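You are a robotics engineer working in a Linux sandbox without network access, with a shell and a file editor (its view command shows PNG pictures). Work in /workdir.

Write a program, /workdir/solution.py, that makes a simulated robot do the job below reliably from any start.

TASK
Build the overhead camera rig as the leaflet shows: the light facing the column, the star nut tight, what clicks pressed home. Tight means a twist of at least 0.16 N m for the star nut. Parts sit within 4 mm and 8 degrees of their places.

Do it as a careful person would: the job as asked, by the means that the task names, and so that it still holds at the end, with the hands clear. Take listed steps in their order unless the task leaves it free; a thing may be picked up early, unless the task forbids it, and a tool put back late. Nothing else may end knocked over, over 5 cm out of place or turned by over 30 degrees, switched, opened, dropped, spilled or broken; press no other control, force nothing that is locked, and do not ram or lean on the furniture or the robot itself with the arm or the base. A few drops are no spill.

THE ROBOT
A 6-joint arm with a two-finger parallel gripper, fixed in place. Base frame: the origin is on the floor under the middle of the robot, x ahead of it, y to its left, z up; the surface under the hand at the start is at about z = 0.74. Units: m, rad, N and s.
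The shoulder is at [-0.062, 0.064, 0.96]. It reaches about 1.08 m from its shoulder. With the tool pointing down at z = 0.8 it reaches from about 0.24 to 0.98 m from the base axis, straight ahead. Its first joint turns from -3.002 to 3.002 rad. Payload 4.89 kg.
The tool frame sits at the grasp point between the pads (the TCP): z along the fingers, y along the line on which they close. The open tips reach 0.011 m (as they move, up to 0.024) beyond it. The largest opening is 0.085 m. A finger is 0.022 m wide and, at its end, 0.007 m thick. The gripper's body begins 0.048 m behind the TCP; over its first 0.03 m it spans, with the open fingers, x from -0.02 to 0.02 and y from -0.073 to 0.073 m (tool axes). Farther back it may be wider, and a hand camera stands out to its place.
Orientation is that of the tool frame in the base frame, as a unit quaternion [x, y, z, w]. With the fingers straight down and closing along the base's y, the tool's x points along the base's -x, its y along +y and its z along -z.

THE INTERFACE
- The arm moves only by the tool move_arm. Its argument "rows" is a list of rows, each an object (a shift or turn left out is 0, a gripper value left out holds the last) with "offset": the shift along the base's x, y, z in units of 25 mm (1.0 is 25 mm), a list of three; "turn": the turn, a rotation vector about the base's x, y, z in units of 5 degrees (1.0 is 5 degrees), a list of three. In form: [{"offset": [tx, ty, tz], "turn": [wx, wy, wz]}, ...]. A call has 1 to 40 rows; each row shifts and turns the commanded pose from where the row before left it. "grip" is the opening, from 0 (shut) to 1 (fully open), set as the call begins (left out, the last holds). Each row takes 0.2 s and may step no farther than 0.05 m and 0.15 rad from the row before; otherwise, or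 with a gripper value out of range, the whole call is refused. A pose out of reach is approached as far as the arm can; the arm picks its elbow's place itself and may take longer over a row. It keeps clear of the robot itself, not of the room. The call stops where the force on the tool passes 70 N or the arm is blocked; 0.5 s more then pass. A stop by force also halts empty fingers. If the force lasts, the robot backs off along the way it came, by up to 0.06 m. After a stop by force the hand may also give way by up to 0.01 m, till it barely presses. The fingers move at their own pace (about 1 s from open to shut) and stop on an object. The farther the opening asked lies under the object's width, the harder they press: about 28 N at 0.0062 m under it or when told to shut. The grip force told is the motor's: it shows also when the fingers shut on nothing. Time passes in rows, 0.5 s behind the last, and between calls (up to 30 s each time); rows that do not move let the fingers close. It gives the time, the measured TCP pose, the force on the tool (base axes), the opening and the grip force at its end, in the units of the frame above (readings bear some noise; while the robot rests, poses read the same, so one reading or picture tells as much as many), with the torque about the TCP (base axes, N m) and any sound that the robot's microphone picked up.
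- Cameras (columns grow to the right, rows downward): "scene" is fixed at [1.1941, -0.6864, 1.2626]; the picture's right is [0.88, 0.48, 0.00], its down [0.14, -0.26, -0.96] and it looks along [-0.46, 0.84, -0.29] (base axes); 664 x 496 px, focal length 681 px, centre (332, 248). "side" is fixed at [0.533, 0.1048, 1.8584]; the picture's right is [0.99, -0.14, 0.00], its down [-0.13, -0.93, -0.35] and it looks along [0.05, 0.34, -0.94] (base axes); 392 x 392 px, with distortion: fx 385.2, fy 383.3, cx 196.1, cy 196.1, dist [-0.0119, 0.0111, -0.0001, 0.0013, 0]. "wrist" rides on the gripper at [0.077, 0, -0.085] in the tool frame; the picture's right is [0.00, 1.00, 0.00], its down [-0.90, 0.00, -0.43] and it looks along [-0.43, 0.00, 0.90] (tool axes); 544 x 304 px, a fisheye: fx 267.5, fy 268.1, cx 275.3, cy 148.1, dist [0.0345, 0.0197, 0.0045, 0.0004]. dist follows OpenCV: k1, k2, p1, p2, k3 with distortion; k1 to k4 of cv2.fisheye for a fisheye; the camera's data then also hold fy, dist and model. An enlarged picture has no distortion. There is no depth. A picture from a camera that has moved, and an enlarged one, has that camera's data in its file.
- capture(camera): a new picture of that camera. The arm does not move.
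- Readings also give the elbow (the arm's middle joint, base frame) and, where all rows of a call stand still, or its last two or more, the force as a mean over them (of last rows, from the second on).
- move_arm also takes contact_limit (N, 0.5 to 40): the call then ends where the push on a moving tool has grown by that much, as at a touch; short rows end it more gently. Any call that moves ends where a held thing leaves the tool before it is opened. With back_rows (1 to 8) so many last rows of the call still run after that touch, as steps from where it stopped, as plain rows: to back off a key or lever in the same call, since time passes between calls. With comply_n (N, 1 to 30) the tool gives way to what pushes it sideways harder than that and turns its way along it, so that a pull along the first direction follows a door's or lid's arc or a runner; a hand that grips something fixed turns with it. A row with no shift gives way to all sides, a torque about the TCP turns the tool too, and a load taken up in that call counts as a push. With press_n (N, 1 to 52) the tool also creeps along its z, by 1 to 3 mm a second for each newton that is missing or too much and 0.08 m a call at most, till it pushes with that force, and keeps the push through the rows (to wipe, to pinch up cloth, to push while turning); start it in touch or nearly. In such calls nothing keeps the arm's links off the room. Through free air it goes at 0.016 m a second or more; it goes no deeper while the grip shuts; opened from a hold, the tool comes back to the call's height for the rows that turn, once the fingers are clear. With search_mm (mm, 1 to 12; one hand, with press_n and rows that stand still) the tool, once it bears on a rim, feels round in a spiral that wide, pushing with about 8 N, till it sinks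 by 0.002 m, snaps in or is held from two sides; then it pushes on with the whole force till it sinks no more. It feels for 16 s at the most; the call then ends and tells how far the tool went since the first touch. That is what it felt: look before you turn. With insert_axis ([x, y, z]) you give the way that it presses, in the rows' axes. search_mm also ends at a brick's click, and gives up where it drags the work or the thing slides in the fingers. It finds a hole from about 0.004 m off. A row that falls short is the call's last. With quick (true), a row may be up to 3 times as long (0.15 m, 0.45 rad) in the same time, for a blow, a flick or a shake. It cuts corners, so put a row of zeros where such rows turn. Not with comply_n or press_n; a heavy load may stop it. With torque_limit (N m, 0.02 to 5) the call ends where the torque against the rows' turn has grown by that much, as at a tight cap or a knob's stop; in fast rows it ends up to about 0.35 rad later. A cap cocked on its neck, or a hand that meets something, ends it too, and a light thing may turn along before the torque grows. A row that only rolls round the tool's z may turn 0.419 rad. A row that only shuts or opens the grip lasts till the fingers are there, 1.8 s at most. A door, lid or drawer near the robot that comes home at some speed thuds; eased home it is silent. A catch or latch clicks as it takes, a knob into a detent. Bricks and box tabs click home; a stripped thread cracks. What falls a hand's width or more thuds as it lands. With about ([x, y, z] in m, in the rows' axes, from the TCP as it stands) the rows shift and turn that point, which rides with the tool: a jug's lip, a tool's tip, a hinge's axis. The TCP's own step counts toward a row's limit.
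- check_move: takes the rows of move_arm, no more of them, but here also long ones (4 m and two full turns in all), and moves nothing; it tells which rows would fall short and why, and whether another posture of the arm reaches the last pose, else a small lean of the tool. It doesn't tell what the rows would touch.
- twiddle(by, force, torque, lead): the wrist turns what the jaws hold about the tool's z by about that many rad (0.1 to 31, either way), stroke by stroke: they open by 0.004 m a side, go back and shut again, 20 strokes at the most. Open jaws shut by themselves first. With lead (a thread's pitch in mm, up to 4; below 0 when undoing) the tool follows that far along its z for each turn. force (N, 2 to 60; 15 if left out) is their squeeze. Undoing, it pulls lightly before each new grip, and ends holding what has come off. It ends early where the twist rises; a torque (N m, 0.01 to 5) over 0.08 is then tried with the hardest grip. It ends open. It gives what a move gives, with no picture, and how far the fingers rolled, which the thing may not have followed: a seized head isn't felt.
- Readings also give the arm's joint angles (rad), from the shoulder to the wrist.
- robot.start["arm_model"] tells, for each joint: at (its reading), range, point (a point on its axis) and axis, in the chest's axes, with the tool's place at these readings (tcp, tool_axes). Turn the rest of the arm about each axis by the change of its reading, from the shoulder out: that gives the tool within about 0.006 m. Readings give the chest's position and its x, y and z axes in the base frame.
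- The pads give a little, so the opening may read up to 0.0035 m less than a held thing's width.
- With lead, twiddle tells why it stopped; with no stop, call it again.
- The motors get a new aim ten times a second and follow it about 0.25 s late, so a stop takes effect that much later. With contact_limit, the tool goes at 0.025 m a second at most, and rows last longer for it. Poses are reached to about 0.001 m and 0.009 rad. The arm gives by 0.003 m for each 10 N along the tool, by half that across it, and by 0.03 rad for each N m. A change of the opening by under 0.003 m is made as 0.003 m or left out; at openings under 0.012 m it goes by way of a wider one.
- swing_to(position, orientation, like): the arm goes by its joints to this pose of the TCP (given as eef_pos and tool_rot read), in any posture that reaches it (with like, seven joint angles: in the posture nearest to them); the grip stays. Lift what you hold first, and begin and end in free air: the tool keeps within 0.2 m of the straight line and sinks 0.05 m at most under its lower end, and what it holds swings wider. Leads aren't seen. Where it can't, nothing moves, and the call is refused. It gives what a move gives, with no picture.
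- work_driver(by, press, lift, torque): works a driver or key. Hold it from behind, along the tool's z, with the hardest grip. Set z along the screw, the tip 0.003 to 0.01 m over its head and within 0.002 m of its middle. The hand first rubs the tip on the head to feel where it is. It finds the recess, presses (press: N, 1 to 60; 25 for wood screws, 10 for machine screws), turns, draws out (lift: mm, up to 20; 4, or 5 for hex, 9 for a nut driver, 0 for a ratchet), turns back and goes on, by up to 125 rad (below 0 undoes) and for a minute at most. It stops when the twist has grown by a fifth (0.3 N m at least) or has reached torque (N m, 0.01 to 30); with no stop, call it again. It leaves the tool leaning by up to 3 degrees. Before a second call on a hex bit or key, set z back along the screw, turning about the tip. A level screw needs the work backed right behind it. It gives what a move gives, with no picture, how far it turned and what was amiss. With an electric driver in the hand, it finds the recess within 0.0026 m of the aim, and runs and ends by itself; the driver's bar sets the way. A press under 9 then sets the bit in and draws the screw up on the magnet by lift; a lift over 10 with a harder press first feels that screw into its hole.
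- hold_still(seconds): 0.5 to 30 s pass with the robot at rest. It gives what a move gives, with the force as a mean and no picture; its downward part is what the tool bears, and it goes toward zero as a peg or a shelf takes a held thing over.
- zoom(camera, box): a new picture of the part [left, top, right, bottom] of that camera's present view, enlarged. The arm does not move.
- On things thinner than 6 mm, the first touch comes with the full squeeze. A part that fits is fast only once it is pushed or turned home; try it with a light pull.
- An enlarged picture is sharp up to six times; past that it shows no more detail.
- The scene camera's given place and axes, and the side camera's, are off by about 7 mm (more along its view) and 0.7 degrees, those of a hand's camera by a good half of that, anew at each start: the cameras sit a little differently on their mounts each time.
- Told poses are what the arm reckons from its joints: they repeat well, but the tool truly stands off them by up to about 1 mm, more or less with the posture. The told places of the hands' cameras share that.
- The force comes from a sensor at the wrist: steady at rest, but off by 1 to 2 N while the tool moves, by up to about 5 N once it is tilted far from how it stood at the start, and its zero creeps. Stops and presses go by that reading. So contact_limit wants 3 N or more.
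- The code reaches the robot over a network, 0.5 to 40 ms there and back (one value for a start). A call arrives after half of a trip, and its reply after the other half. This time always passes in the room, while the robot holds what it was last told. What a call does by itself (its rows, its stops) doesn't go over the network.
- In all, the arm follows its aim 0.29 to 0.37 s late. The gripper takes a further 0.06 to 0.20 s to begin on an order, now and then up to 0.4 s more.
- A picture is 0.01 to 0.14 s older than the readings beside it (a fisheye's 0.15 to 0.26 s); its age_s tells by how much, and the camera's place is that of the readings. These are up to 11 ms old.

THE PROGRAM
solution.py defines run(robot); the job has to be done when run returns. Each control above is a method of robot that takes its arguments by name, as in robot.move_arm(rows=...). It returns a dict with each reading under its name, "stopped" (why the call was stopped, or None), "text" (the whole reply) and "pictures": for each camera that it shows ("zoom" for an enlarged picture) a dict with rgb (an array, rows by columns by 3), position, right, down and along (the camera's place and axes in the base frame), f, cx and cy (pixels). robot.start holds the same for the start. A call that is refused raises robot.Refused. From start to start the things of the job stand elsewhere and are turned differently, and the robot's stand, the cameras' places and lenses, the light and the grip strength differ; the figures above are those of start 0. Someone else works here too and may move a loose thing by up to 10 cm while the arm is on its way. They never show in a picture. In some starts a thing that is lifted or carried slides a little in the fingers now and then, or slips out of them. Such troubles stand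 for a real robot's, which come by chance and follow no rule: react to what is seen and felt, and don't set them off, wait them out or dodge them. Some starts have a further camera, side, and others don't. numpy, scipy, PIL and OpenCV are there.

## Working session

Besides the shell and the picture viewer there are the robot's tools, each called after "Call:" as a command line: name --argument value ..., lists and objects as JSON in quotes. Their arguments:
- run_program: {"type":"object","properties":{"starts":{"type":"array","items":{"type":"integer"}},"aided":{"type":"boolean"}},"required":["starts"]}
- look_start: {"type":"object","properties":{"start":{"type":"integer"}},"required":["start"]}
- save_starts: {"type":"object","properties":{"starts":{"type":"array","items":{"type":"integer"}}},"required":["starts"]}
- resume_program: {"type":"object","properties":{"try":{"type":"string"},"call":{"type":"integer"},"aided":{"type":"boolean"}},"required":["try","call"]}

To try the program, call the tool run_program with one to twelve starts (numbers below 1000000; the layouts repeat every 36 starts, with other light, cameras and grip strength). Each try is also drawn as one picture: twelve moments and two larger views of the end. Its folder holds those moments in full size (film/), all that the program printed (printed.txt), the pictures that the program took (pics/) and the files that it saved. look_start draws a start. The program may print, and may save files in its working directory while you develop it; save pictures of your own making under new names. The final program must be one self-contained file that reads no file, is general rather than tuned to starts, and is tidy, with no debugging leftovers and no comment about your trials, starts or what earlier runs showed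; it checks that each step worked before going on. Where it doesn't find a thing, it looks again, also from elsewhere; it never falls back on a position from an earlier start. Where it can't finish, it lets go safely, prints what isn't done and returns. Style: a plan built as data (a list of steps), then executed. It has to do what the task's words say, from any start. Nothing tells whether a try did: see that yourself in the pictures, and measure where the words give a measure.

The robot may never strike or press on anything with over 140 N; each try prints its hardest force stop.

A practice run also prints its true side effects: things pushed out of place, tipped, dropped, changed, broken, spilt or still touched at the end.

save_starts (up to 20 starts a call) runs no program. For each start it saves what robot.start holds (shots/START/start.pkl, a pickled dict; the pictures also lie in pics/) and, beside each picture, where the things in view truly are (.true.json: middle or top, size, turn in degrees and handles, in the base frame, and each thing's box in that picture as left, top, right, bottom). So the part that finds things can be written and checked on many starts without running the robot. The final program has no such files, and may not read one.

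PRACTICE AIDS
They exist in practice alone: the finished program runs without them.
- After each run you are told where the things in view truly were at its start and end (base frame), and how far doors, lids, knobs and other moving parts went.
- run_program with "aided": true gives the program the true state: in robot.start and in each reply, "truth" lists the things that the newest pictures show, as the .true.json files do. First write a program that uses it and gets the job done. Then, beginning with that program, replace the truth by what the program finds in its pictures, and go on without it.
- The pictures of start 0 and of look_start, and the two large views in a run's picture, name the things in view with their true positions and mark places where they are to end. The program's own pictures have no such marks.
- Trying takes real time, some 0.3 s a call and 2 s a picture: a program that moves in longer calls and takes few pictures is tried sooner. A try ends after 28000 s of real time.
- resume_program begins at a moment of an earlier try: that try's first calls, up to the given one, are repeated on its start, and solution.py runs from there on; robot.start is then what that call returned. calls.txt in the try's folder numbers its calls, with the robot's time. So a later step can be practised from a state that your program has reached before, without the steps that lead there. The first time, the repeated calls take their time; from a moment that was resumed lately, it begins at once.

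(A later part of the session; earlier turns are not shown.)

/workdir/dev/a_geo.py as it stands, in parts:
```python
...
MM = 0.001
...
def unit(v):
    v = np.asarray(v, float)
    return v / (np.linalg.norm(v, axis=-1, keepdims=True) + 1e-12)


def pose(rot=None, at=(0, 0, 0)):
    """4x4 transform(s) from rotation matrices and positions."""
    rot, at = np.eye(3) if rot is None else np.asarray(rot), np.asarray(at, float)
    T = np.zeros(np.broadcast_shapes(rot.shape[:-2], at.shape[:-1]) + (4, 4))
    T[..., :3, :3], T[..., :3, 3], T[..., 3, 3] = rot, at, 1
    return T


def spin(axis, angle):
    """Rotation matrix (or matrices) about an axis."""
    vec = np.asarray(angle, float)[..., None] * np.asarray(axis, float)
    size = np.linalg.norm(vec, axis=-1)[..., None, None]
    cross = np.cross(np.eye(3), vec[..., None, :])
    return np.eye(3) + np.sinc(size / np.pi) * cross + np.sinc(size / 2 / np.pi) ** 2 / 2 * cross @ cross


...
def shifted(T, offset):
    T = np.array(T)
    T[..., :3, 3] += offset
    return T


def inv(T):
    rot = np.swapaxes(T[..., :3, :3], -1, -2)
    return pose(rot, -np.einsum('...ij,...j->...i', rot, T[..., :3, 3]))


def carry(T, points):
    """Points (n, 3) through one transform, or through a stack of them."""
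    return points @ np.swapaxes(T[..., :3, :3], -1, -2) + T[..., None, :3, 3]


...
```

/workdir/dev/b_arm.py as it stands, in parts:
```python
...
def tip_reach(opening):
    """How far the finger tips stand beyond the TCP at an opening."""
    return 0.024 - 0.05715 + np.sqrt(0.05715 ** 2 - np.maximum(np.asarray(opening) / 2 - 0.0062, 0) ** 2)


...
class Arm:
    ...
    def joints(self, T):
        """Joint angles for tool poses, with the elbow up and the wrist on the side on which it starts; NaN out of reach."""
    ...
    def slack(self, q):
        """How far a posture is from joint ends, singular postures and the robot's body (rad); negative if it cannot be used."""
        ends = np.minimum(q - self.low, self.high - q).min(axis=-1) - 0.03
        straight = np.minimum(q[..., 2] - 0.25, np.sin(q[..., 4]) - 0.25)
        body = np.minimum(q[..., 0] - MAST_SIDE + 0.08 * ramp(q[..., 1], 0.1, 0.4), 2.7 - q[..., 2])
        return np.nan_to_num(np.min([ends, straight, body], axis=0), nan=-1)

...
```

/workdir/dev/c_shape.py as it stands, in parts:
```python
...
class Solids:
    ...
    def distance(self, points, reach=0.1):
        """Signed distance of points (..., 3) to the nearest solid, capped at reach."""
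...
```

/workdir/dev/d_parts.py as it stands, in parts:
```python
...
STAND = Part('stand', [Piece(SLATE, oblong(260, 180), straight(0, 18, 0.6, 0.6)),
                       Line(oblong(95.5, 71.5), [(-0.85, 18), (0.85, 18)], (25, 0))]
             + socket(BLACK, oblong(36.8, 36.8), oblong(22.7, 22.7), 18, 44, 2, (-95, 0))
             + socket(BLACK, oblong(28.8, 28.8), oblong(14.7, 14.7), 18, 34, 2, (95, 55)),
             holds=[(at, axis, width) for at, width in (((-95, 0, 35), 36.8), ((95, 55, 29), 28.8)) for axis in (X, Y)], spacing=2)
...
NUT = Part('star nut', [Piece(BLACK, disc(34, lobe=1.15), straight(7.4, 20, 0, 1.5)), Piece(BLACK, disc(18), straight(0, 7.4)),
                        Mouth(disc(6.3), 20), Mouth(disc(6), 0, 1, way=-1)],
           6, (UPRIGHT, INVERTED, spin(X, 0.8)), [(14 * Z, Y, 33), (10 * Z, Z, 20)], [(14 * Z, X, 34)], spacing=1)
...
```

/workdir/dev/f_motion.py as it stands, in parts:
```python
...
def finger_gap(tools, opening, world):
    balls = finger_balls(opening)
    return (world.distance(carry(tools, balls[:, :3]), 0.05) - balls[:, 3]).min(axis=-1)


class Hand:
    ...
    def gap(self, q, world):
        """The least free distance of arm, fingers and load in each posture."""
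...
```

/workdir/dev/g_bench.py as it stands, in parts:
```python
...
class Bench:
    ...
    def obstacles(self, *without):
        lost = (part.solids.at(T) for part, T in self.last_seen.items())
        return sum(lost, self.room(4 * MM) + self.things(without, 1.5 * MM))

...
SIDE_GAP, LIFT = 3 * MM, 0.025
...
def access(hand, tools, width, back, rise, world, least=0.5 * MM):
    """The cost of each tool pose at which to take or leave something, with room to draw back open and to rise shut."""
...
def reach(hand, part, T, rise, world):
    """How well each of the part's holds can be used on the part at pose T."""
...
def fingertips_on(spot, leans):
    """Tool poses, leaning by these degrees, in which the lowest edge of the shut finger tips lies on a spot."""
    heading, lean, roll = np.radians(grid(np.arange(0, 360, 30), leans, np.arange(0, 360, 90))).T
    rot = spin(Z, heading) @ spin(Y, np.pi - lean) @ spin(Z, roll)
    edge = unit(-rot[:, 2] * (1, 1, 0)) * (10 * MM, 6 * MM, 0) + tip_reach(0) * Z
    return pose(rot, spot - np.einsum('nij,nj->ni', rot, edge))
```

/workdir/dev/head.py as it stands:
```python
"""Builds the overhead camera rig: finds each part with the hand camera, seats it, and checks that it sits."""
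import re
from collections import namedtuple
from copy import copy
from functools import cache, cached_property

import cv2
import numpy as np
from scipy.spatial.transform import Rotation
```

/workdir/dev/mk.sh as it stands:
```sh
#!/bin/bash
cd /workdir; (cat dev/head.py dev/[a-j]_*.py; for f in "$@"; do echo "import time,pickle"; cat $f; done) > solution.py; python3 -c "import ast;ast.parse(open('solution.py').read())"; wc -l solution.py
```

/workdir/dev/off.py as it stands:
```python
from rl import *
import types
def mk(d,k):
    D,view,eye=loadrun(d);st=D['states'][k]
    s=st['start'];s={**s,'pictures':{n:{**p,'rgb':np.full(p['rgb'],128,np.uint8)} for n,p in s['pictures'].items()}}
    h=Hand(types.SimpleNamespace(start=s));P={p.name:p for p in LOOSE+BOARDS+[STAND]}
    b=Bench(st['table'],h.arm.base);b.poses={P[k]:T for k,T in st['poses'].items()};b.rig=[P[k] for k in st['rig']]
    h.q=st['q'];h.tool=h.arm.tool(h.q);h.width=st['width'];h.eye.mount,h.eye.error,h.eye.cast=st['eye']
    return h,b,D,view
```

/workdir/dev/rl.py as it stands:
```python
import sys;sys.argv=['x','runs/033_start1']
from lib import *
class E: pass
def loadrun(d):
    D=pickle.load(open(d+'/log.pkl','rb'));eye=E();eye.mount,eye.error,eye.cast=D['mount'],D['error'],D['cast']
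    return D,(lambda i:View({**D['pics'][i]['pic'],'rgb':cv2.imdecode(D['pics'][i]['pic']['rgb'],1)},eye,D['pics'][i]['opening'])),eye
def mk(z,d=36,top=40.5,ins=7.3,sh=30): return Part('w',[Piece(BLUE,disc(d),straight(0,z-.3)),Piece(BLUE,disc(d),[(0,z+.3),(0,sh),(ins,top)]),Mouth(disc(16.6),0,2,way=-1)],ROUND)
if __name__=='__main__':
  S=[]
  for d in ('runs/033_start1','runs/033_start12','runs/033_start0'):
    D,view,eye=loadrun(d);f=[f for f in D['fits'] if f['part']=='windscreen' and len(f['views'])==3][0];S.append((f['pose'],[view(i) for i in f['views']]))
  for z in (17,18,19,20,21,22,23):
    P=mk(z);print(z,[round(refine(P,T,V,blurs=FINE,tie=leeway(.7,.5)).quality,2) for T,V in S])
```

```bash
cd /workdir; cat dev/d_parts.py; cat dev/log.py; cat dev/lg.sh dev/ln.sh dev/sh.py dev/rs.py dev/top.py
```

```text
# ---------------------------------------------------------------- the parts

COLOURS = BLACK, SLATE, METAL, WHITE, RED, BLUE, YELLOW, PINE, TEAK = range(1, 10)
UPRIGHT, INVERTED = np.eye(3), spin(X, np.pi)
ON_FRONT, ON_BACK, ON_SIDE = spin(Y, -np.pi / 2), spin(Y, np.pi / 2), spin(X, np.pi / 2)


def sphere_points(count):
    z = 1 - (2 * np.arange(count) + 1) / count
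    turn = np.arange(count) * np.pi * (3 - np.sqrt(5))
    return np.c_[np.sqrt(1 - z * z) * np.cos(turn), np.sqrt(1 - z * z) * np.sin(turn), z]


def spread(weights, count):
    """Indices of `count` items, picked evenly by weight."""
    total = np.cumsum(weights)
    return np.searchsorted(total, (np.arange(count) + 0.5) / count * total[-1])


class Part:
    """A thing's shape in its own frame, z up as assembled.

    turns: how many equal turns about z leave it the same; rests: the ways it can lie;
    holds: (middle in mm, closing axis, width in mm) of the places where the pads may take it, the best first;
    spares: more of them, good enough to move it but not to seat it;
    reversible: it looks the same either way up; squashed: for a soft part, its shape with the pads pressing along x.
    """
    DIRECTIONS = sphere_points(400)
    SKETCH_EDGES, SKETCH_SKIN = 48, 24

    def __init__(self, name, pieces, turns=1, rests=(UPRIGHT,), holds=(), spares=(), spacing=1.5, reversible=False, squashed=None):
        self.name, self.turns, self.rests, self.holds, self.spares = name, turns, rests, holds, spares
        self.reversible, self.squashed = reversible, squashed
        self.symmetries = pose(spin(Z, np.arange(turns) * 2 * np.pi / turns))
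        bodies = [piece for piece in pieces if piece.colour]
        self.solids = sum((piece.solid for piece in bodies), Solids())
        self.core = sum((piece.core for piece in bodies), Solids())
        self.corners = np.concatenate([piece.rings.reshape(-1, 3) for piece in bodies])
        self.centre = (self.corners.min(axis=0) + self.corners.max(axis=0)) / 2
        self.radius = np.linalg.norm(self.corners - self.centre, axis=1).max()
        self._sample_edges(np.concatenate([piece.edges for piece in pieces]), spacing * MM)
        self._sample_skin(bodies, sum((piece.gap for piece in pieces), Solids()))
        self.hull = np.concatenate([self.skin[::6], self.corners[::1 + len(self.corners) // 100]])
        self.sketched = np.zeros(len(self.DIRECTIONS), bool)
        self.sketch_points = np.zeros((len(self.DIRECTIONS), 2 * self.SKETCH_EDGES + self.SKETCH_SKIN, 3), np.float32)
        self.sketch_colours = np.zeros((len(self.DIRECTIONS), self.SKETCH_SKIN), int)

    def _sample_edges(self, edges, spacing):
        lengths = np.linalg.norm(edges[:, 1] - edges[:, 0], axis=1)
        total = np.cumsum(lengths)
        along = np.arange(spacing / 2, total[-1], spacing)
        which = np.searchsorted(total, along)
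        start, end, self.left, self.right, self.lift, self.bright = edges[which].transpose(1, 0, 2)
        self.tangents = unit(end - start)
        self.points = end - self.tangents * (total[which] - along)[:, None]
        self.creased = ((self.left * self.right).sum(axis=1) < 0.87) | self.bright.any(axis=1)

    def _sample_skin(self, bodies, gaps):
        meshes = [piece.triangles() for piece in bodies]
        colours = np.repeat([piece.colour for piece in bodies], [len(mesh) for mesh in meshes])
        mesh = np.concatenate(meshes)
        areas = np.cross(mesh[:, 1] - mesh[:, 0], mesh[:, 2] - mesh[:, 0])
        which = spread(np.linalg.norm(areas, axis=1), 600)
        points = np.einsum('ni,nij->nj', np.random.default_rng(0).dirichlet([1, 1, 1], len(which)), mesh[which])
        normals = unit(areas[which])
        bare = (self.core.distance(points + normals * MM) > 0) & (gaps.distance(points) > 0)
        self.skin, self.normals, self.colours = points[bare], normals[bare], colours[which][bare]

    def seen_edges(self, eye):
        """Indices of the edge points that show from the eye, and which of them lie on the outline."""
        sight = eye - self.points
        left, right = (sight * self.left).sum(axis=1) > 0, (sight * self.right).sum(axis=1) > 0
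        seen = np.flatnonzero((left != right) | (left & self.creased))
        seen = seen[~self.core.hide(self.points[seen] + self.lift[seen] / 2, eye)]
        return seen, (left != right)[seen] | self.bright[seen].any(axis=1)

    def seen_skin(self, eye):
        """Indices of the surface points that show from the eye, and how squarely they face it."""
        facing = (unit(eye - self.skin) * self.normals).sum(axis=1)
        seen = np.flatnonzero(facing > 0.05)
        seen = seen[~self.core.hide(self.skin[seen] + self.normals[seen] * MM, eye)]
        return seen, facing[seen]

    def sketches(self, eyes):
        """For each eye: edge points, the same moved along their edges, surface points; and the latter's colours."""
        nearest = (unit(eyes - self.centre) @ self.DIRECTIONS.T).argmax(axis=1)
        for k in np.unique(nearest[~self.sketched[nearest]]):
            eye = self.centre + self.DIRECTIONS[k] * max(0.35, 2 * self.radius)
            seen, outline = self.seen_edges(eye)
            length = np.linalg.norm(np.cross(self.tangents[seen], self.DIRECTIONS[k]), axis=1)
            edges = seen[spread(length * np.where(outline, 1, 0.4), self.SKETCH_EDGES)]
            seen, facing = self.seen_skin(eye)
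            skin = seen[spread(facing, self.SKETCH_SKIN)]
            self.sketch_points[k] = np.r_[self.points[edges], self.points[edges] + self.tangents[edges] * MM, self.skin[skin]]
            self.sketch_colours[k], self.sketched[k] = self.colours[skin], True
        return self.sketch_points[nearest], self.sketch_colours[nearest]

    def laid(self, rot, foot):
        """Poses with these rotations whose middle is over `foot` and whose lowest point is level with it."""
        at = foot - rot @ self.centre
        at[..., 2] = foot[..., 2] - (rot[..., 2, :] @ self.hull.T).min(axis=-1)
        return pose(rot, at)

    def middle(self, T):
        return carry(T, self.centre[None])[..., 0, :]

    def righted(self, T):
        """For a part that is the same either way up, the pose in which it is upright."""
        return T @ pose(INVERTED, self.centre - INVERTED @ self.centre) if self.reversible and T[2, 2] < 0 else T

    def aligned(self, T, other):
        """Of the poses in which the part looks as at T, the one turned most like the other pose."""
        if self.turns == ROUND:
            return pose(frame(T[:3, 2], other[:3, 0]), T[:3, 3])
        equals = T @ self.symmetries
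        return equals[(equals[:, :3, 0] @ other[:3, 0]).argmax()]

    def differ(self, A, B):
        """How far two poses are apart in place and in turn, the part's symmetry allowed for."""
        turn = Rotation.from_matrix(A[:3, :3].T @ B[:3, :3] @ self.symmetries[:, :3, :3]).magnitude().min()
        return np.linalg.norm(self.middle(A) - self.middle(B)), angle_between(A[:3, 2], B[:3, 2]) if self.turns == ROUND else turn


def socket(colour, outline, hole, bottom, top, bevel, at):
    return [Piece(colour, outline, straight(bottom, top, 0, 0.5), at), Mouth(hole, top, bevel, at)]


def foam(outline):
    return [Piece(BLUE, outline, straight(0, 21.1)), Piece(BLUE, outline, [(0, 21.7), (0, 31), (7.3, 40)]),
            Mouth(disc(16.6), 0, 2, way=-1)]


ROUND, TABLE_HEIGHT = 24, 0.74
TABLE = Part('table', [Piece(TEAK, oblong(970, 340), straight(-2, 0), (0, -150))], spacing=6)
COLUMN_BOARD = Part('column board', [Piece(PINE, oblong(250, 240), straight(0, 8, 0, 0.5))]
                    + socket(PINE, oblong(35, 35), oblong(25, 25), 8, 16, 0, (-50, 80))
                    + socket(PINE, oblong(35, 35), oblong(25, 25), 8, 16, 0, (50, 80)), spacing=3)
CAMERA_BOARD = Part('camera board', [Piece(PINE, oblong(240, 240), straight(0, 8, 0, 0.5))]
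                    + socket(PINE, disc(44), disc(34), 8, 16, 0, (-63, 79))
                    + socket(PINE, oblong(27, 27), oblong(17, 17), 8, 16, 0, (66, 79)), spacing=3)
STAND = Part('stand', [Piece(SLATE, oblong(260, 180), straight(0, 18, 0.6, 0.6)),
                       Line(oblong(95.5, 71.5), [(-0.85, 18), (0.85, 18)], (25, 0))]
             + socket(BLACK, oblong(36.8, 36.8), oblong(22.7, 22.7), 18, 44, 2, (-95, 0))
             + socket(BLACK, oblong(28.8, 28.8), oblong(14.7, 14.7), 18, 34, 2, (95, 55)),
             holds=[(at, axis, width) for at, width in (((-95, 0, 35), 36.8), ((95, 55, 29), 28.8)) for axis in (X, Y)], spacing=2)
BLACK_COLUMN = Part('black column', [Piece(BLACK, oblong(22, 22), straight(0, 95)),
                                     Piece(METAL, oblong(15, 15), straight(95, 116, 0, 2))],
                    4, (UPRIGHT, ON_SIDE), [(76 * Z, X, 22), (58 * Z, X, 22)])
SILVER_COLUMN = Part('silver column', [Piece(METAL, oblong(22, 22), straight(0, 65)), Mouth(oblong(15.7, 15.7), 0, 2, way=-1),
                                       Piece(METAL, oblong(15, 15), straight(65, 85, 0, 2)),
                                       Piece(METAL, disc(5.7), straight(85, 100, 0, 1))],
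                     4, (UPRIGHT, ON_SIDE), [(48 * Z, X, 22), (34 * Z, X, 22)])
BOOM = Part('boom', [Piece(RED, oblong(32, 32), straight(0, 19.6)), Mouth(oblong(15.8, 15.8), 20),
                     Piece(RED, oblong(70, 24), straight(0, 13.6), (-51, 0)),
                     Piece(RED, oblong(72, 24), straight(0, 13.6), (52, 0)),
                     Piece(METAL, disc(10), straight(14, 54, 0, 1.2), (-66, 0)),
                     Piece(METAL, disc(8), straight(14, 27, 0, 1.2), (57, 0)),
                     Piece(RED, disc(68), straight(0, 13.6), (120, 0)), Mouth(disc(32.4), 14, 2.5, (120, 0)),
                     Piece(RED, oblong(24, 4), straight(14, 22), (120, 25)),
                     Piece(RED, oblong(24, 4), straight(14, 22), (120, -25))],
            1, (UPRIGHT, ON_SIDE, ON_SIDE.T, INVERTED), [(10 * Z, Y, 32), ((33, 0, 7), Y, 24)],
            [((-66, 0, 40), X, 10)] + [((57, 0, 22), axis, 8) for axis in (X, unit(X + Y), unit(X - Y), Y)], spacing=2)
NUT = Part('star nut', [Piece(BLACK, disc(34, lobe=1.15), straight(7.4, 20, 0, 1.5)), Piece(BLACK, disc(18), straight(0, 7.4)),
                        Mouth(disc(6.3), 20), Mouth(disc(6), 0, 1, way=-1)],
           6, (UPRIGHT, INVERTED, spin(X, 0.8)), [(14 * Z, Y, 33), (10 * Z, Z, 20)], [(14 * Z, X, 34)], spacing=1)
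WEIGHT = Part('counterweight', [Piece(METAL, disc(48), straight(0, 28, 1, 1)), Mouth(disc(10.6), 28, 2),
                                Mouth(disc(10.6), 0, 2, way=-1)],
              ROUND, (UPRIGHT, ON_SIDE), [(15 * Z, X, 47.5), (14 * Z, Z, 28)], reversible=True)
CAMERA = Part('camera', [Piece(BLACK, oblong(53.7, 43.7, 2.7), rounded(24.5, 58.5, 2.7)), Piece(BLACK, disc(31.7), straight(0, 24.5, 1.5))]
              + [Piece(BLACK, rail(44, 15.4, 20, degrees), straight(58.5, 63.5, 0, 2)) for degrees in (0, 180)]
              + [Piece(BLACK, rail(24, 21.4, 25, degrees), straight(58.5, 63.5, 0, 2)) for degrees in (90, 270)],
              2, (UPRIGHT, ON_SIDE, ON_FRONT, INVERTED), [(43 * Z, X, 54), (45 * Z, Y, 44), (31.5 * Z, Z, 60)])
BATTERY = Part('battery', [Piece(YELLOW, oblong(42, 30), straight(0, 22, 0, 1))],
               2, (UPRIGHT, ON_SIDE, ON_FRONT), [(14 * Z, Y, 30), (14 * Z, X, 42), (11 * Z, Z, 22)], spacing=1, reversible=True)
MICROPHONE = Part('microphone', [Piece(METAL, disc(22), straight(0, 40, 0.6, 0.6)), Piece(BLACK, disc(16), straight(40, 60, 0, 2)),
                                 Mouth(disc(8.3), 0, 2, way=-1), Line(disc(22), [(0, 14.4), (0, 15.2)])],
                  ROUND, (ON_SIDE, UPRIGHT, INVERTED), [(27 * Z, X, 22), (20 * Z, X, 22), (30 * Z, Z, 60)], spacing=1)
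WINDSCREEN = Part('windscreen', foam(disc(36)), ROUND, (UPRIGHT, ON_SIDE, INVERTED), [(19 * Z, X, 36)], [(20 * Z, Z, 40)],
                  squashed=Part('windscreen', foam(oval(32.4, 36))))
LIGHT = Part('light', [Piece(WHITE, oblong(20, 56, 3), rounded(45, 85, 3)), Piece(BLACK, oblong(14, 14), straight(0, 45))],
             1, (ON_FRONT, UPRIGHT, ON_SIDE, INVERTED, ON_BACK), [(65 * Z, X, 20), (65 * Z, Y, 56), (31 * Z, Y, 14), (31 * Z, X, 14)])
BOARDS = [COLUMN_BOARD, CAMERA_BOARD]
LOOSE = [BOOM, WINDSCREEN, BATTERY, LIGHT, CAMERA, BLACK_COLUMN, WEIGHT, MICROPHONE, NUT, SILVER_COLUMN]


_sw=[0];_LOG=[];_PICS=[];_FITS=[];_T=[0];_TRUTH={}
def _say(*a): _LOG.append(f'{_T[0]:6.1f} '+' '.join(str(x) for x in a))
np.set_printoptions(precision=2,suppress=True,linewidth=200)
_fu=Scout.follow_up
def _follow(self,base,views):
    g=self.bench.poses[base];_quiet[0]+=1
    try: r=_fu(self,base,views)
    finally: _quiet[0]-=1
    T=self.bench.poses[base];f=refine(base,T,views,self.bench.hiders(base),FINE[-1:],leeway(.01,.01))
    _say('   follow',base.name,r,(base.middle(T)-base.middle(g))/MM);return r
Scout.follow_up=_follow
class _Rb:
    def __init__(s,r): s.r=r;s.Refused=r.Refused;s.start=r.start;s.n=0
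    def __getattr__(s,k):
        def f(**a):
            try: r=getattr(s.r,k)(**a)
            except s.r.Refused as e: _say('   REFUSED',k,str(e)[:200],_B[0].hand.q,np.delete(a.get('like',[0]*7),2));raise
            s.n+=1;_T[0]=r.get('time_s',_T[0])
            for t in r.get('truth') or []: _TRUTH[t['name']]=t
            extra=[l for l in r.get('text','').split('\n') if l.split(':')[0] not in('time_s','eef_pos','tool_rot','wrist_force','mean force','ft_torque','width','gripper_force','joint angles','elbow','chest position','chest axes','stopped') and not l.startswith(('joints allow','hardest press')) and not l.startswith('stopped in')]
            if k=='zoom' and 'heard' in r['text']: _say('   zoom heard')
            extra=[l for l in extra if not l.startswith('stops so far')]
            if k not in('zoom','capture') and (extra or r['stopped'] or (k not in('swing_to','hold_still') and not _sw[0])):
                _say(f'   #{s.n}',k,{x:(np.round(v,3).tolist() if x!='rows' else len(v)) for x,v in a.items() if x not in('like','orientation','position','insert_axis')},np.array(r['eef_pos'])*1000,'F',np.array(r['wrist_force']),'M',r['ft_torque'],'w',r['width'],r['gripper_force'],(r['stopped'] or '').split('; the comm')[0],' | '.join(extra)[:300])
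            return r
        return f
_view_init=View.__init__
def _vi(self,picture,eye,opening):
    _view_init(self,picture,eye,opening);self.id=len(_PICS)
    _PICS.append(dict(pic={**picture,'rgb':cv2.imencode('.png',picture['rgb'])[1]},opening=opening,t=_T[0],truth=dict(_TRUTH)))
View.__init__=_vi
_refine=refine;_quiet=[0]
def refine(part,guess,views,hiders=Solids(),*a,**k):
    f=_refine(part,guess,views,hiders,*a,**k)
    if not _quiet[0]:
        d=f.pose@inv(guess)
        _say('  fit',len(_FITS),part.name,[v.id for v in views],f'q={f.quality:.2f} n={f.shown:.0f} moved',(part.middle(f.pose)-part.middle(guess))/MM,np.degrees(rotvec(d[:3,:3])),'at',part.middle(f.pose)/MM,f'tilt {np.degrees(angle_between(f.pose[:3,2],Z)):.1f}')
        _FITS.append(dict(part=part.name,guess=guess,pose=f.pose,views=[v.id for v in views],q=f.quality,hiders=(hiders.poses,hiders.halves,hiders.rounds),error=views[0].eye.error))
    return f
def _hush(fn):
    def g(*a,**k):
        _quiet[0]+=1
        try: return fn(*a,**k)
        finally: _quiet[0]-=1
    return g
search=_hush(search);sift=_hush(sift);calibrate=_hush(calibrate)
def _trace(cls,name):
    fn=getattr(cls,name)
    def g(self,*a,**k):
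        x=a[0] if a else None;x=getattr(x,'part',x)
        _say('>',name,getattr(x,'name',''),f'#{_R[0].n}')
        try: r=fn(self,*a,**k)
        except Setback as e: _say('! Setback in',name,e);raise
        if name in('sits','measure_seat'): _say('  ',name,r,*([np.array(self.misfit(a[0],self.bench.poses[a[0].part]))*(1e3,1e3,57.3,57.3)] if name=='sits' else []))
        elif name=='identify': _say('   poses',{p.name[:4]:(p.middle(T)/MM).round().astype(int).tolist() for p,T in self.poses.items()})
        elif name in('lower','press'): _say('   height',round(self.height(a[0])/MM,1),self.hand.clicks,self.hand.pops)
        return r
    setattr(cls,name,g)
for _n in 'drag leave take set_down line_up lower press tamp secure screw set_aside clear_for advance review'.split(): _trace(Builder,_n)
for _n in 'explore look_around locate measure_stand measure_seat sits'.split(): _trace(Scout,_n)
_pt=plan_transfer
def plan_transfer(hand,bench,part,*a,**k):
    r=_pt(hand,bench,part,*a,**k)
    _say('   transfer',part.name,round(r.cost,2),'w',r.width,'z',r.hold[:3,2],'at',r.hold[:3,3]/MM,'stop',None if r.stopover is None else ((inv(bench.table)@r.stopover)[:3,3]/MM,r.stopover[2,:3]));return r
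_ps=plan_shift
def plan_shift(hand,bench,u):
    r=_ps(hand,bench,u)
    if r: d=inv(bench.table)@r[0];e=inv(bench.table)@bench.poses[STAND];_say('   shift',e[:2,3]/MM,np.degrees(np.arctan2(e[1,0],e[0,0])).round(),'->',d[:2,3]/MM,np.degrees(np.arctan2(d[1,0],d[0,0])).round(),[p.name for p in r[2]])
    return r
_lv=light_vote
def light_vote(*a): r=_lv(*a);_say('   light vote',round(r,2));return r
_cl=Scout.check_load
def _check(self,*a):
    g=self.hand.load.grip;_quiet[0]+=1
    try: v=_cl(self,*a)
    finally: _quiet[0]-=1
    h=self.hand;refine(h.load.part,h.tool@h.load.grip,[v],self.bench.hiders(),FINE[-1:],leeway(.01,.01))
    _say('   load',round(h.pull,1),'N moved',(h.load.part.middle(h.load.grip)-h.load.part.middle(g))/MM,np.degrees(rotvec(h.load.grip[:3,:3]@g[:3,:3].T)));return v
Scout.check_load=_check
_trace(Bench,'identify')
_swing=Hand.swing
def _sg(self,q):
    _sw[0]=1
    try: r=_swing(self,q)
    finally: _sw[0]=0
    if not r: _say('   SHORT',self.q,q)
    return r
Hand.swing=_sg
_run=run;_R=[];_B=[]
_binit=Builder.__init__
def _bi(self,robot): _B.append(self);_binit(self,robot)
Builder.__init__=_bi
_STATES=[];_STATE=None
_PARTS={p.name:p for p in LOOSE+BOARDS+[STAND]}
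_pr=Builder.proceed
def _proceed(b):
    h=b.hand;st=b.__dict__.get('_restore',1) and _STATE
    if st:
        b._restore=0;P=_PARTS;b.bench.table=st['table'];b.bench.poses={P[k]:T for k,T in st['poses'].items()};b.bench.rig=[P[k] for k in st['rig']];b.fast={P[k] for k in st['fast']}
        b.planned_for=st['planned'];h.load=st['load'] and Load(P[st['load'][0]],*st['load'][1:]);h.clicks,h.pops=st['clicks'];h.eye.mount,h.eye.error,h.eye.cast=st['eye'];h.rest();h.idle=st['idle'];h.rng.bit_generator.state=st['rng'];_R[0].n=st['call']+1
    _STATES.append(dict(call=_R[0].n,t=_T[0],table=b.bench.table,poses={p.name:T for p,T in b.bench.poses.items()},rig=[p.name for p in b.bench.rig],fast=[p.name for p in b.fast],planned=b.planned_for,
        load=h.load and (h.load.part.name,*h.load[1:]),clicks=(h.clicks,h.pops),eye=(h.eye.mount,h.eye.error,h.eye.cast),idle=h.idle,rng=h.rng.bit_generator.state,q=h.q,width=h.width,
        start={**_R[0].start,'pictures':{k:{**p,'rgb':p['rgb'].shape} for k,p in _R[0].start['pictures'].items()}}))
    _say('= state',len(_STATES)-1,'call',_R[0].n)
    return _pr(b)
Builder.proceed=_proceed
def run(robot):
    import traceback
    _R.append(_Rb(robot))
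    if _STATE:
        s=_STATE['start'];_R[0].start={**s,'pictures':{k:{**p,'rgb':np.full(p['rgb'],128,np.uint8)} for k,p in s['pictures'].items()}}
    try: _run(_R[0])
    except SystemExit: pass
    except Exception: print(traceback.format_exc()[-900:])
    finally:
        b=_B[0];open('log.txt','w').write('\n'.join(_LOG)+'\n')
        pickle.dump(dict(states=_STATES,pics=_PICS,fits=_FITS,mount=b.hand.eye.mount,error=b.hand.eye.error,cast=b.hand.eye.cast,table=b.bench.table,poses={p.name:T for p,T in b.bench.poses.items()},start={k:v for k,v in _R[0].start.items() if k!='pictures'}),open('log.pkl','wb'))
        print('cpu',round(time.process_time()))
#!/bin/bash
# lg.sh run_dir from_regex to_regex
sed -n "/$2/,/${3:-NOTHING}/p" $1/log.txt | sed 's/|* *hardest press.*//' | grep -v "'rows': 1, 'grip'\|> measure_seat\|measure_seat True\|> sits" | grep -v "\(swing_to\|hold_still\|move_arm {'rows': [0-9]*\(, 'contact_limit': \(8\|15\|6\)\)\?}\).* w [0-9.]* [0-9.]* *$" | sed "s/move_arm //; s/  */ /g; s/\[ /[/g; s/ \]/]/g; s/'//g; s/rows: //; s/stopped in row \([0-9]*\): the \(force\|torque\).*was asked/STOP\1/; s/stopped in row \([0-9]*\): the torque grew by the amount asked/TSTOP\1/; s/contact_limit/cl/; s/\.0* / /g; s/, /,/g" | cut -c1-${W:-200}
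#!/bin/bash
# ln.sh run_dir from_line to_line
sed -n "$2,$3p" $1/log.txt | sed 's/|* *hardest press.*//' | grep -v "'rows': 1, 'grip'\|> measure_seat\|measure_seat True\|> sits" | grep -v "\(swing_to\|hold_still\|move_arm {'rows': [0-9]*\(, 'contact_limit': \(8\|15\|6\)\)\?}\).* w [0-9.]* [0-9.]* *$" | sed "s/move_arm //; s/  */ /g; s/\[ /[/g; s/ \]/]/g; s/'//g; s/rows: //; s/stopped in row \([0-9]*\): the \(force\|torque\).*was asked/STOP\1/; s/stopped in row \([0-9]*\): the torque grew by the amount asked/TSTOP\1/; s/contact_limit/cl/; s/\.0* / /g; s/, /,/g; s/ M \[[^]]*\]//" | cut -c1-${W:-200}
# usage: sh.py run_dir out cols scale item...   item = pID (picture) or fID (fit, all its views) or fID:k
from lib import *
d=sys.argv[1];D=pickle.load(open(d+'/log.pkl','rb'))
class E: pass
eye=E();eye.mount,eye.error,eye.cast=D['mount'],D['error'],D['cast']
PART={p.name:p for p in LOOSE+BOARDS+[STAND,TABLE]}
def view(i):
    P=D['pics'][i];return View({**P['pic'],'rgb':cv2.imdecode(P['pic']['rgb'],1)},eye,P['opening'])
if __name__=='__main__':
    ims=[]
    for it in sys.argv[4:]:
        if it[0]=='p': ids,items=[int(it[1:])],[]
        else:
            f=D['fits'][int(it[1:].split(':')[0])];ids=f['views'] if ':' not in it else [f['views'][int(it.split(':')[1])]];items=[(PART[f['part']],f['pose'])]
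        for i in ids:
            im=overlay(view(i),items).copy();cv2.putText(im,f'{it} p{i} t={D["pics"][i]["t"]:.0f}',(5,22),0,0.7,(255,0,255),2);ims.append(Image.fromarray(im))
    mont(ims,'/tmp/m.png',int(sys.argv[2]),float(sys.argv[3]))
import sys,pickle,subprocess
d=pickle.load(open(sys.argv[1]+'/log.pkl','rb'))['states'][int(sys.argv[2])]
subprocess.run(['dev/mk.sh','dev/log.py']+sys.argv[3:])
open('solution.py','a').write(f"\n_STATE=pickle.loads({pickle.dumps(d)!r})\n")
print('call',d['call'],d['rig'])
from lib import *
def top(bench,scale=1100,extra=()):
    W,Hh=int(1.1*scale),int(.42*scale);im=np.full((Hh,W,3),235,'u1')
    px=lambda P:np.c_[(P[:,0]+.55)*scale,(.05-P[:,1])*scale].astype(np.int32)
    cv2.rectangle(im,*map(tuple,px(np.array([[-.485,.02],[.485,-.32]])).tolist()),(150,100,60),-1)
    col={BLACK:(20,20,20),SLATE:(90,100,110),METAL:(190,190,190),WHITE:(255,255,255),RED:(200,30,30),BLUE:(40,80,220),YELLOW:(240,200,20),PINE:(220,180,110)}
    items=[]
    for p,T in bench.poses.items():
        for S,h,r in zip(p.solids.poses,p.solids.halves,p.solids.rounds):
            a=np.linspace(0,6.28,24);c=np.r_[np.c_[np.cos(a),np.sin(a),a*0+1],np.c_[np.cos(a),np.sin(a),a*0-1]] if r else grid([-1,1],[-1,1],[-1,1])
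            P=carry(inv(bench.table)@T@S,c*h);k=p.colours[np.linalg.norm(p.skin-S[:3,3],axis=1).argmin()];items.append((P[:,2].max(),cv2.convexHull(px(P)),col[k]))
    for z,h,c in sorted(items,key=lambda x:x[0]): cv2.fillConvexPoly(im,h,c);cv2.polylines(im,[h],True,(0,0,0))
    return im
if __name__=='__main__':
    from t5 import load
    Image.fromarray(np.vstack([top(load(d),900) for d in sys.argv[1:]])).save('/tmp/m.png')
```

```bash
cd /workdir; cat runs/034_start12/printed.txt; grep -n "state\|Setback\|transfer\|drag\|shift" runs/034_start12/log.txt | cut -c1-200 | head -80; ls runs/01[01]_*/poses.pkl; cd dev; python3 top.py ../runs/01*_start48
```

```text
the black column has left the fingers
there is no way to take the star nut
there is no free way
there is no free way
there is no free way
there is no free way
there is no free way
the light has left the fingers
not done: light
cpu 1445
1:   0.0 = state 0 call 0
12:  62.2 = state 1 call 39
18: 100.7    shift [  -0.85 -112.6 ] 5.0 -> [  -0.85 -172.6 ] 5.0 []
37: 153.9    transfer black column 0.17 w 0.022 z [ 0.  0. -1.] at [ 0.   0.  84.8] stop None
50: 175.7 ! Setback in line_up the black column has left the fingers
51: 175.7 ! Setback in advance the black column has left the fingers
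52: 175.7 = state 2 call 82
68: 263.5    transfer black column 0.23 w 0.022 z [ 0.    0.26 -0.97] at [ 0.   -2.28 84.5 ] stop None
105: 322.8 = state 3 call 155
114: 344.1    transfer silver column 0.2 w 0.022 z [-0.26  0.   -0.97] at [ 2.28 -0.   56.5 ] stop None
152: 402.8 = state 4 call 204
161: 421.5    transfer boom 1.42 w 0.032 z [ 0.  0. -1.] at [ 0.    0.   27.15] stop None
192: 468.4 = state 5 call 244
201: 504.0    transfer star nut inf w 0.033 z [ 0.  0. -1.] at [ 0.    0.   35.06] stop None
203: 504.0 > drag star nut #263
204: 504.0 ! Setback in drag there is no way to take the star nut
205: 504.0 ! Setback in clear_for there is no way to take the star nut
206: 504.0 ! Setback in advance there is no way to take the star nut
207: 504.0 = state 6 call 263
216: 545.5    transfer star nut inf w 0.033 z [ 0.  0. -1.] at [ 0.    0.   35.06] stop None
218: 545.5 > drag star nut #282
226: 565.9 = state 7 call 290
237: 605.7    transfer star nut 8.6 w 0.034 z [-0.61 -0.35 -0.71] at [12.84  7.41 28.83] stop (array([-315., -190.,    8.]), array([-0.,  0.,  1.]))
257: 640.2 = state 8 call 331
267: 672.7    transfer star nut 1.05 w 0.033 z [ 0.  0. -1.] at [ 0.    0.   31.06] stop None
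440: 967.4 = state 9 call 510
449: 990.4    transfer counterweight 1.63 w 0.0475 z [ 0.07 -0.25 -0.97] at [-0.75  2.81 25.86] stop None
483:1042.1 = state 10 call 552
492:1066.9    transfer camera 0.46 w 0.054 z [ 0.    0.26 -0.97] at [ 0.   -2.61 52.74] stop None
524:1112.6 = state 11 call 594
534:1134.8    transfer battery 2.9 w 0.03 z [-0.26  0.   -0.97] at [ 5.52  0.   34.59] stop None
572:1183.2 = state 12 call 640
581:1217.6    transfer microphone inf w 0.022 z [ 0.  0. -1.] at [ 0.   0.  48.8] stop None
588:1233.4    transfer light 4.17 w 0.056 z [-1.  0. -0.] at [13.68  0.   65.  ] stop (array([-269.95, -268.05,   18.  ]), array([ 1., -0.,  0.]))
609:1276.6 = state 13 call 686
619:1308.5    transfer microphone 4.3 w 0.022 z [-0.   -0.87 -0.5 ] at [ 0.   18.88 37.9 ] stop None
656:1369.7 = state 14 call 738
666:1395.3    transfer windscreen 0.85 w 0.036000000000000004 z [-0.48 -0.13 -0.87] at [ 6.17  1.65 30.06] stop None
708:1464.5 = state 15 call 795
718:1500.5    transfer light inf w 0.02 z [ 0.  0. -1.] at [ 0.    0.   86.87] stop None
720:1500.5 > drag light #811
727:1525.4 = state 16 call 819
738:1576.5    transfer light 13.66 w 0.056 z [-0.71  0.   -0.71] at [12.5  0.  77.5] stop (array([-300., -238.,    8.]), array([ 0., -0.,  1.]))
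757:1614.3 = state 17 call 859
768:1650.7    transfer light inf w 0.02 z [ 0.  0. -1.] at [ 0.    0.   86.87] stop None
770:1650.7 > drag light #877
777:1674.6 = state 18 call 885
790:1729.4    transfer light inf w 0.02 z [ 0.  0. -1.] at [ 0.    0.   86.87] stop None
792:1729.4 > drag light #908
800:1753.9 = state 19 call 916
811:1809.3    transfer light inf w 0.02 z [ 0.  0. -1.] at [ 0.    0.   86.87] stop None
813:1809.3 > drag light #937
820:1832.8 = state 20 call 945
831:1898.9    transfer light inf w 0.02 z [ 0.  0. -1.] at [ 0.    0.   86.87] stop None
833:1898.9 > drag light #965
840:1921.9 = state 21 call 972
851:1970.1    transfer light inf w 0.02 z [ 0.  0. -1.] at [ 0.    0.   86.87] stop None
853:1970.1 > drag light #994
860:1996.1 = state 22 call 1002
871:2044.0    transfer light inf w 0.02 z [ 0.  0. -1.] at [ 0.    0.   86.87] stop None
873:2044.0 > drag light #1020
880:2069.7 = state 23 call 1028
891:2131.6    transfer light inf w 0.02 z [ 0.  0. -1.] at [ 0.    0.   86.87] stop None
893:2131.6 > drag light #1048
900:2153.2 = state 24 call 1055
911:2198.9    transfer light inf w 0.02 z [ 0.  0. -1.] at [ 0.    0.   86.87] stop None
913:2198.9 > drag light #1074
920:2224.3 = state 25 call 1081
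932:2271.0    transfer light inf w 0.02 z [ 0.  0. -1.] at [ 0.    0.   86.87] stop None
934:2271.0 > drag light #1099
941:2297.7 = state 26 call 1107
952:2344.2    transfer light inf w 0.02 z [ 0.  0. -1.] at [ 0.    0.   86.87] stop None
954:2344.2 > drag light #1127
961:2370.9 = state 27 call 1135
972:2422.5    transfer light inf w 0.02 z [ 0.  0. -1.] at [ 0.    0.   86.87] stop None
974:2422.5 > drag light #1154
981:2450.0 = state 28 call 1162
992:2492.6    transfer light 17.44 w 0.056 z [-1.  0. -0.] at [13.68  0.   65.  ] stop (array([-269.95, -268.05,   18.  ]), array([ 1., -0.,  0.]))
1011:2526.5 = state 29 call 1202
1022:2579.9    transfer light inf w 0.02 z [ 0.  0. -1.] at [ 0.    0.   86.87] stop None
runs/010_start1/poses.pkl
runs/010_start13/poses.pkl
runs/010_start14/poses.pkl
runs/010_start15/poses.pkl
runs/010_start16/poses.pkl
runs/010_start17/poses.pkl
runs/010_start18/poses.pkl
runs/010_start2/poses.pkl
runs/010_start3/poses.pkl
runs/010_start48/poses.pkl
runs/010_start5/poses.pkl
runs/010_start7/poses.pkl
```

View /tmp/m.png

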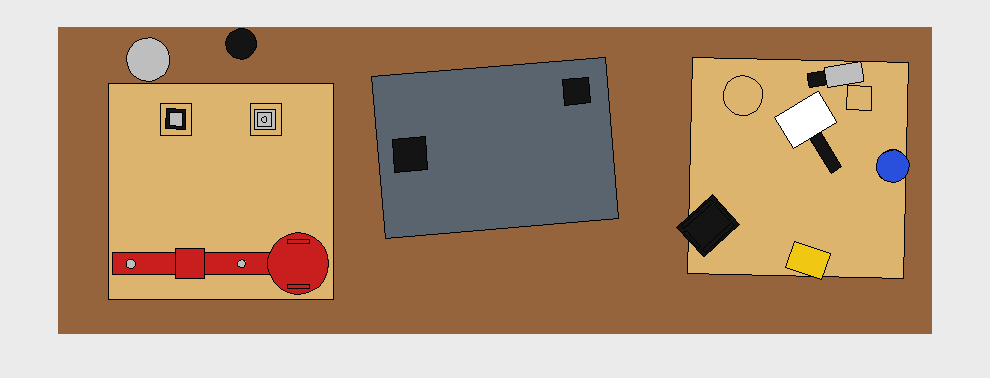

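```bash
cd /workdir; dev/mk.sh dev/log.py; cat dev/lib.py; cd dev; cat > q.py <<'E'
from off import *
np.set_printoptions(precision=1,suppress=True,linewidth=200)
import os;os.chdir('/workdir')
for k in (5,6):
    h,b,D,view=mk('runs/034_start12',k)
    print(k,(inv(b.table)@b.poses[NUT])[:3,3]/MM,(inv(b.table)@b.poses[STAND])[:3,3]/MM, (inv(b.table)@pose(None,b.base))[:3,3]/MM)
    part=NUT;T=b.poses[part];world=b.obstacles(part)
    hull, middle, options = carry(T, part.hull), part.middle(T), []
    for shift in np.concatenate([spin(Z, np.arange(12) * np.pi / 6)[..., 0] * length for length in (0.04, 0.07, 0.11)]):
        gaps = world.distance(hull + 3 * MM * Z + np.linspace(0, shift, 8)[:, None]).min(axis=1)
        if gaps.min() > min(gaps[0], 0) - MM:
            costs = np.sort(reach(h, part, shifted(T, shift), LIFT, world).costs)
            print(b.table[:3,:3].T@shift/MM,costs[:4])
    tops = carry(T, part.skin[part.normals @ T[2, :3] > 0.85])
    tops = tops[np.argsort(np.linalg.norm((tops - middle)[:, :2], axis=1))][:60:4]
    for top in tops:
        tools=fingertips_on(top,[0,15,30,45,60])
        c=access(h, shifted(tools, 7 * MM * Z), 0, 0, LIFT, b.obstacles())
        print(b.table[:3,:3].T@(top-middle)/MM,(c<np.inf).sum(),c.min())
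E
cd ..; python3 dev/q.py
```

```text
2329 solution.py
import os,sys,time,pickle,glob,json
os.environ['OMP_NUM_THREADS']=os.environ['OPENBLAS_NUM_THREADS']='1'
sys.path[:0]=['/workdir','/workdir/dev']
for _f in ['/workdir/dev/head.py']+sorted(glob.glob('/workdir/dev/[a-j]_*.py')): exec(compile(open(_f).read(),_f,'exec'))
np.set_printoptions(precision=2,suppress=True,linewidth=200)
from mont import mont
from PIL import Image
def truth(s):
    d={}
    for f in glob.glob(f'/workdir/shots/{s}/pics/*.true.json')+glob.glob(f'/workdir/shots/{s%36}/pics/*.true.json')+glob.glob(f'/workdir/shots/{s%36+36}/pics/*.true.json'):
        for t in json.load(open(f))['things']: d[t['name']]=t
    return d
def overlay(view,items,gamma=0.8):
    im=(255*(view.rgb/255.)**gamma).astype('u1');im[view.clear==0]//=2
    for i,(part,T) in enumerate(items):
        k,sil=part.seen_edges((inv(T)@view.camera)[:3,3])
        for p,s in zip(view.project(carry(inv(view.camera)@T,part.points[k])),sil):
            if 0<=p[0]<543 and 0<=p[1]<543: im[int(round(p[1])),int(round(p[0]))]=(0,255,0) if s else (0,255,255)
    return im
NAMES={'slate stand':STAND,'column board':COLUMN_BOARD,'camera board':CAMERA_BOARD,'black column':BLACK_COLUMN,'silver column':SILVER_COLUMN,'red boom':BOOM,'star nut':NUT,'counterweight':WEIGHT,'small camera':CAMERA,'battery pack':BATTERY,'microphone':MICROPHONE,'foam windscreen':WINDSCREEN,'video light':LIGHT}
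TRUE_NAME={v:k for k,v in NAMES.items()}
def load_survey(d):
    D=pickle.load(open(d+'/log.pkl','rb'));st=D['start']
    eye=Eye(D['wrist'],pose(Rotation.from_quat(st['tool_rot']).as_matrix(),st['eef_pos']))
    V=[View(l['pic'],eye,l['width']) for l in D['log']];eye.cast=colour_cast([v.rgb for v in V[:D['n']]])
    T={t['name']:t for l in D['log'] for t in l['truth']}
    return eye,V[:D['n']],V[D['n']:],D['table'],T
def true_pose(part,t):
    R=spin(Z,np.radians(t['yaw']));return pose(R,np.array(t['centre'])-R@part.centre)
5 [-283.9    2.7    0.2] [  -3.4 -157.     0.4] [-157.1 -680.7  219.8]
[-38.6 -10.3   0. ] [4.4 5.7 inf inf]
[-28.3 -28.3   0. ] [4.4 5.6 inf inf]
[ 28.3 -28.3   0. ] [inf inf inf inf]
[ 38.6 -10.4   0. ] [inf inf inf inf]
[ 67.6 -18.2   0. ] [2.1 2.5 inf inf]
[106.2 -28.6   0. ] [inf inf inf inf]
[-3.2 -1.3 10. ] 1 0.9017289003257566
[-0.4 -4.   9.9] 1 0.9012114998065741
[ 1.3  5.4 10.1] 1 1.7655836716880375
[ 4.6 -3.7  9.9] 1 0.9008946430548344
[ 5.4 -3.8  9.9] 1 0.9008247572538579
[ 6.9 -0.2 10. ] 1 0.9011431752291642
[-0.  -7.2  9.9] 1 0.9008029185470852
[ 2.9 -6.7  9.9] 1 0.9006487201905549
[ 2.6  7.1 10.1] 1 2.7881273709695003
[ 3.9 -7.2  9.9] 1 0.9005214269880009
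[ 9.1  2.7 10. ] 1 0.909260860428496
[-3.1 -9.7  9.9] 2 0.9007180516128086
[ 0.7 10.4 10.1] 0 inf
[-8.4  6.5 10.1] 1 2.4178498776679835
[ 9.5  5.3 10. ] 1 1.697867862076919
6 [-283.2    2.5    0. ] [  -3.4 -157.     0.4] [-157.1 -680.7  219.8]
[-38.6 -10.3   0. ] [4.1 4.1 inf inf]
[-28.3 -28.3   0. ] [4.3 5.5 inf inf]
[ 28.3 -28.3   0. ] [inf inf inf inf]
[ 38.6 -10.4   0. ] [inf inf inf inf]
[ 67.6 -18.2   0. ] [2.  2.3 inf inf]
[106.2 -28.6   0. ] [inf inf inf inf]
[ 3.4  0.5 10. ] 1 0.7987796866700035
[-2.7  2.9 10. ] 1 0.8152989182764272
[-4.1  3.8 10. ] 1 1.0015431832033845
[-1.6 -5.6  9.9] 1 0.7983968445252942
[-2.7  6.1 10.1] 1 1.9419364935710448
[ 6.3  2.3 10. ] 1 0.7987900756693626
[ 6.  -3.7 10. ] 1 0.7980800771019649
[-6.5  3.5 10. ] 1 0.9278698488529836
[-7.5  1.5 10. ] 1 0.7996810096993373
[ 8.1 -0.4 10. ] 1 0.7983376187476559
[ 2.2  9.1 10.1] 0 inf
[10. -0. 10.] 1 0.7982351615937484
[ 8.7  5.7 10.1] 1 1.738228929011297
[ 8.   6.9 10.1] 1 2.474780190963673
[-10.1  -4.   10. ] 1 0.7991907881804571
```

```bash
cd /workdir; cat > dev/q.py <<'E'
from off import *
np.set_printoptions(precision=2,suppress=True,linewidth=200)
h,b,D,view=mk('runs/034_start12',5)
print(h.arm.low,h.arm.high)
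T=b.poses[NUT];top=T[:3,3]+.02*Z;world=b.obstacles()
for lean in (15,30,45,60):
  for hd in range(30,151,30):
    out=[]
    for roll in range(0,360,90):
        rot=b.table[:3,:3]@spin(Z,np.radians(hd))@spin(Y,np.pi-np.radians(lean))@spin(Z,np.radians(roll))
        edge = unit(-rot[2] * (1, 1, 0)) * (10 * MM, 6 * MM, 0) + tip_reach(0) * Z
        tool=pose(rot,top+7*MM*Z-rot@edge);q=h.arm.joints(tool)
        out.append('%5.2f %4.0f %4.0f'%(h.arm.slack(q),h.arm.gap(np.nan_to_num(q),world)/MM,finger_gap(tool,6*MM,world)/MM))
    print(lean,hd,q[:5],' | '.join(out))
E
python3 dev/q.py
```

```text
[-2.97 -1.66  0.03 -1.15 -2.97 -3.05] [2.97 1.95 2.86 4.76 2.97 3.05]
15 30 [-0.71  0.71  1.61  2.44  1.81]  0.72  -31  -35 |  0.35  -65  -16 |  0.72  -35  -35 |  0.72  -27  -16
15 60 [-0.75  0.68  1.7   2.61  1.71]  0.74  -21  -13 |  0.74  -25  -25 |  0.43  -56  -13 |  0.74  -24  -25
15 90 [-0.8   0.67  1.75  2.68  1.57]  0.75  -36    0 |  0.75  -39  -25 | -0.11  -64    0 |  0.75  -39  -25
15 120 [-0.85  0.66  1.74  2.63  1.43]  0.74  -30  -13 |  0.74  -35  -25 |  0.45  -56  -13 |  0.74  -36  -25
15 150 [-0.88  0.67  1.68  2.47  1.33]  0.72  -45  -35 |  0.72  -43  -16 |  0.72  -45  -35 |  0.32  -65  -16
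30 30 [-0.62  0.75  1.66  2.61  2.06]  0.63  -17  -23 |  0.29  -50   -1 |  0.63  -17  -23 |  0.63  -12   -1
30 60 [-0.69  0.71  1.83  2.98  1.87]  0.71  -64    1 |  0.71  -64   -1 |  0.43  -64    1 |  0.71  -64   -1
30 90 [-0.8   0.69  1.93  3.13  1.56]  0.75  -51    3 |  0.75  -51    3 | -0.11  -51    3 |  0.75  -51    3
30 120 [-0.91  0.67  1.92  3.02  1.26]  0.70  -55    1 |  0.70  -53   -1 |  0.46  -55    1 |  0.70  -53   -1
30 150 [-0.98  0.68  1.8   2.67  1.08]  0.63  -45  -23 |  0.63  -47   -1 |  0.63  -45  -23 |  0.26  -50   -1
45 30 [-0.54  0.83  1.67  2.77  2.32]  0.48   -5  -12 |  0.27  -36    3 |  0.48   -5  -12 |  0.48  -11    3
45 60 [-0.63  0.81  1.9   3.37  2.03]  0.65  -42    4 |  0.65  -39    4 |  0.40  -42    4 |  0.65  -39    4
45 90 [-0.8   0.79  2.03  3.6   1.56]  0.68  -11    6 |  0.67   -7    4 | -0.11  -11    6 |  0.67   -7    4
45 120 [-0.98  0.76  2.03  3.44  1.09]  0.64  -42    4 |  0.64  -45    4 |  0.43  -42    4 |  0.64  -45    4
45 150 [-1.07  0.73  1.89  2.85  0.81]  0.48  -60  -12 |  0.48  -61    4 |  0.48  -60  -12 |  0.22  -61    4
60 30 [-0.47  0.95  1.65  2.95  2.58]  0.28   -9   -3 |  0.28  -26   -8 |  0.28   -2   -3 |  0.28  -45   -8
60 60 [-0.57  0.97  1.88  3.75  2.19]  0.57   -9    5 |  0.56   -5    0 |  0.30   -1    5 |  0.56   -5    0
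60 90 [-0.8   0.95  2.04  4.04  1.56]  0.66  -10    5 |  0.66  -14    1 | -0.11  -10    5 |  0.66  -14    1
60 120 [-1.04  0.93  2.05  3.87  0.92]  0.55  -46    5 |  0.55  -43    1 |  0.34  -46    5 |  0.55  -43    1
60 150 [-1.14  0.84  1.92  3.04  0.55]  0.27  -54   -3 |  0.27  -55    0 |  0.27  -54   -3 |  0.21  -55    0
```

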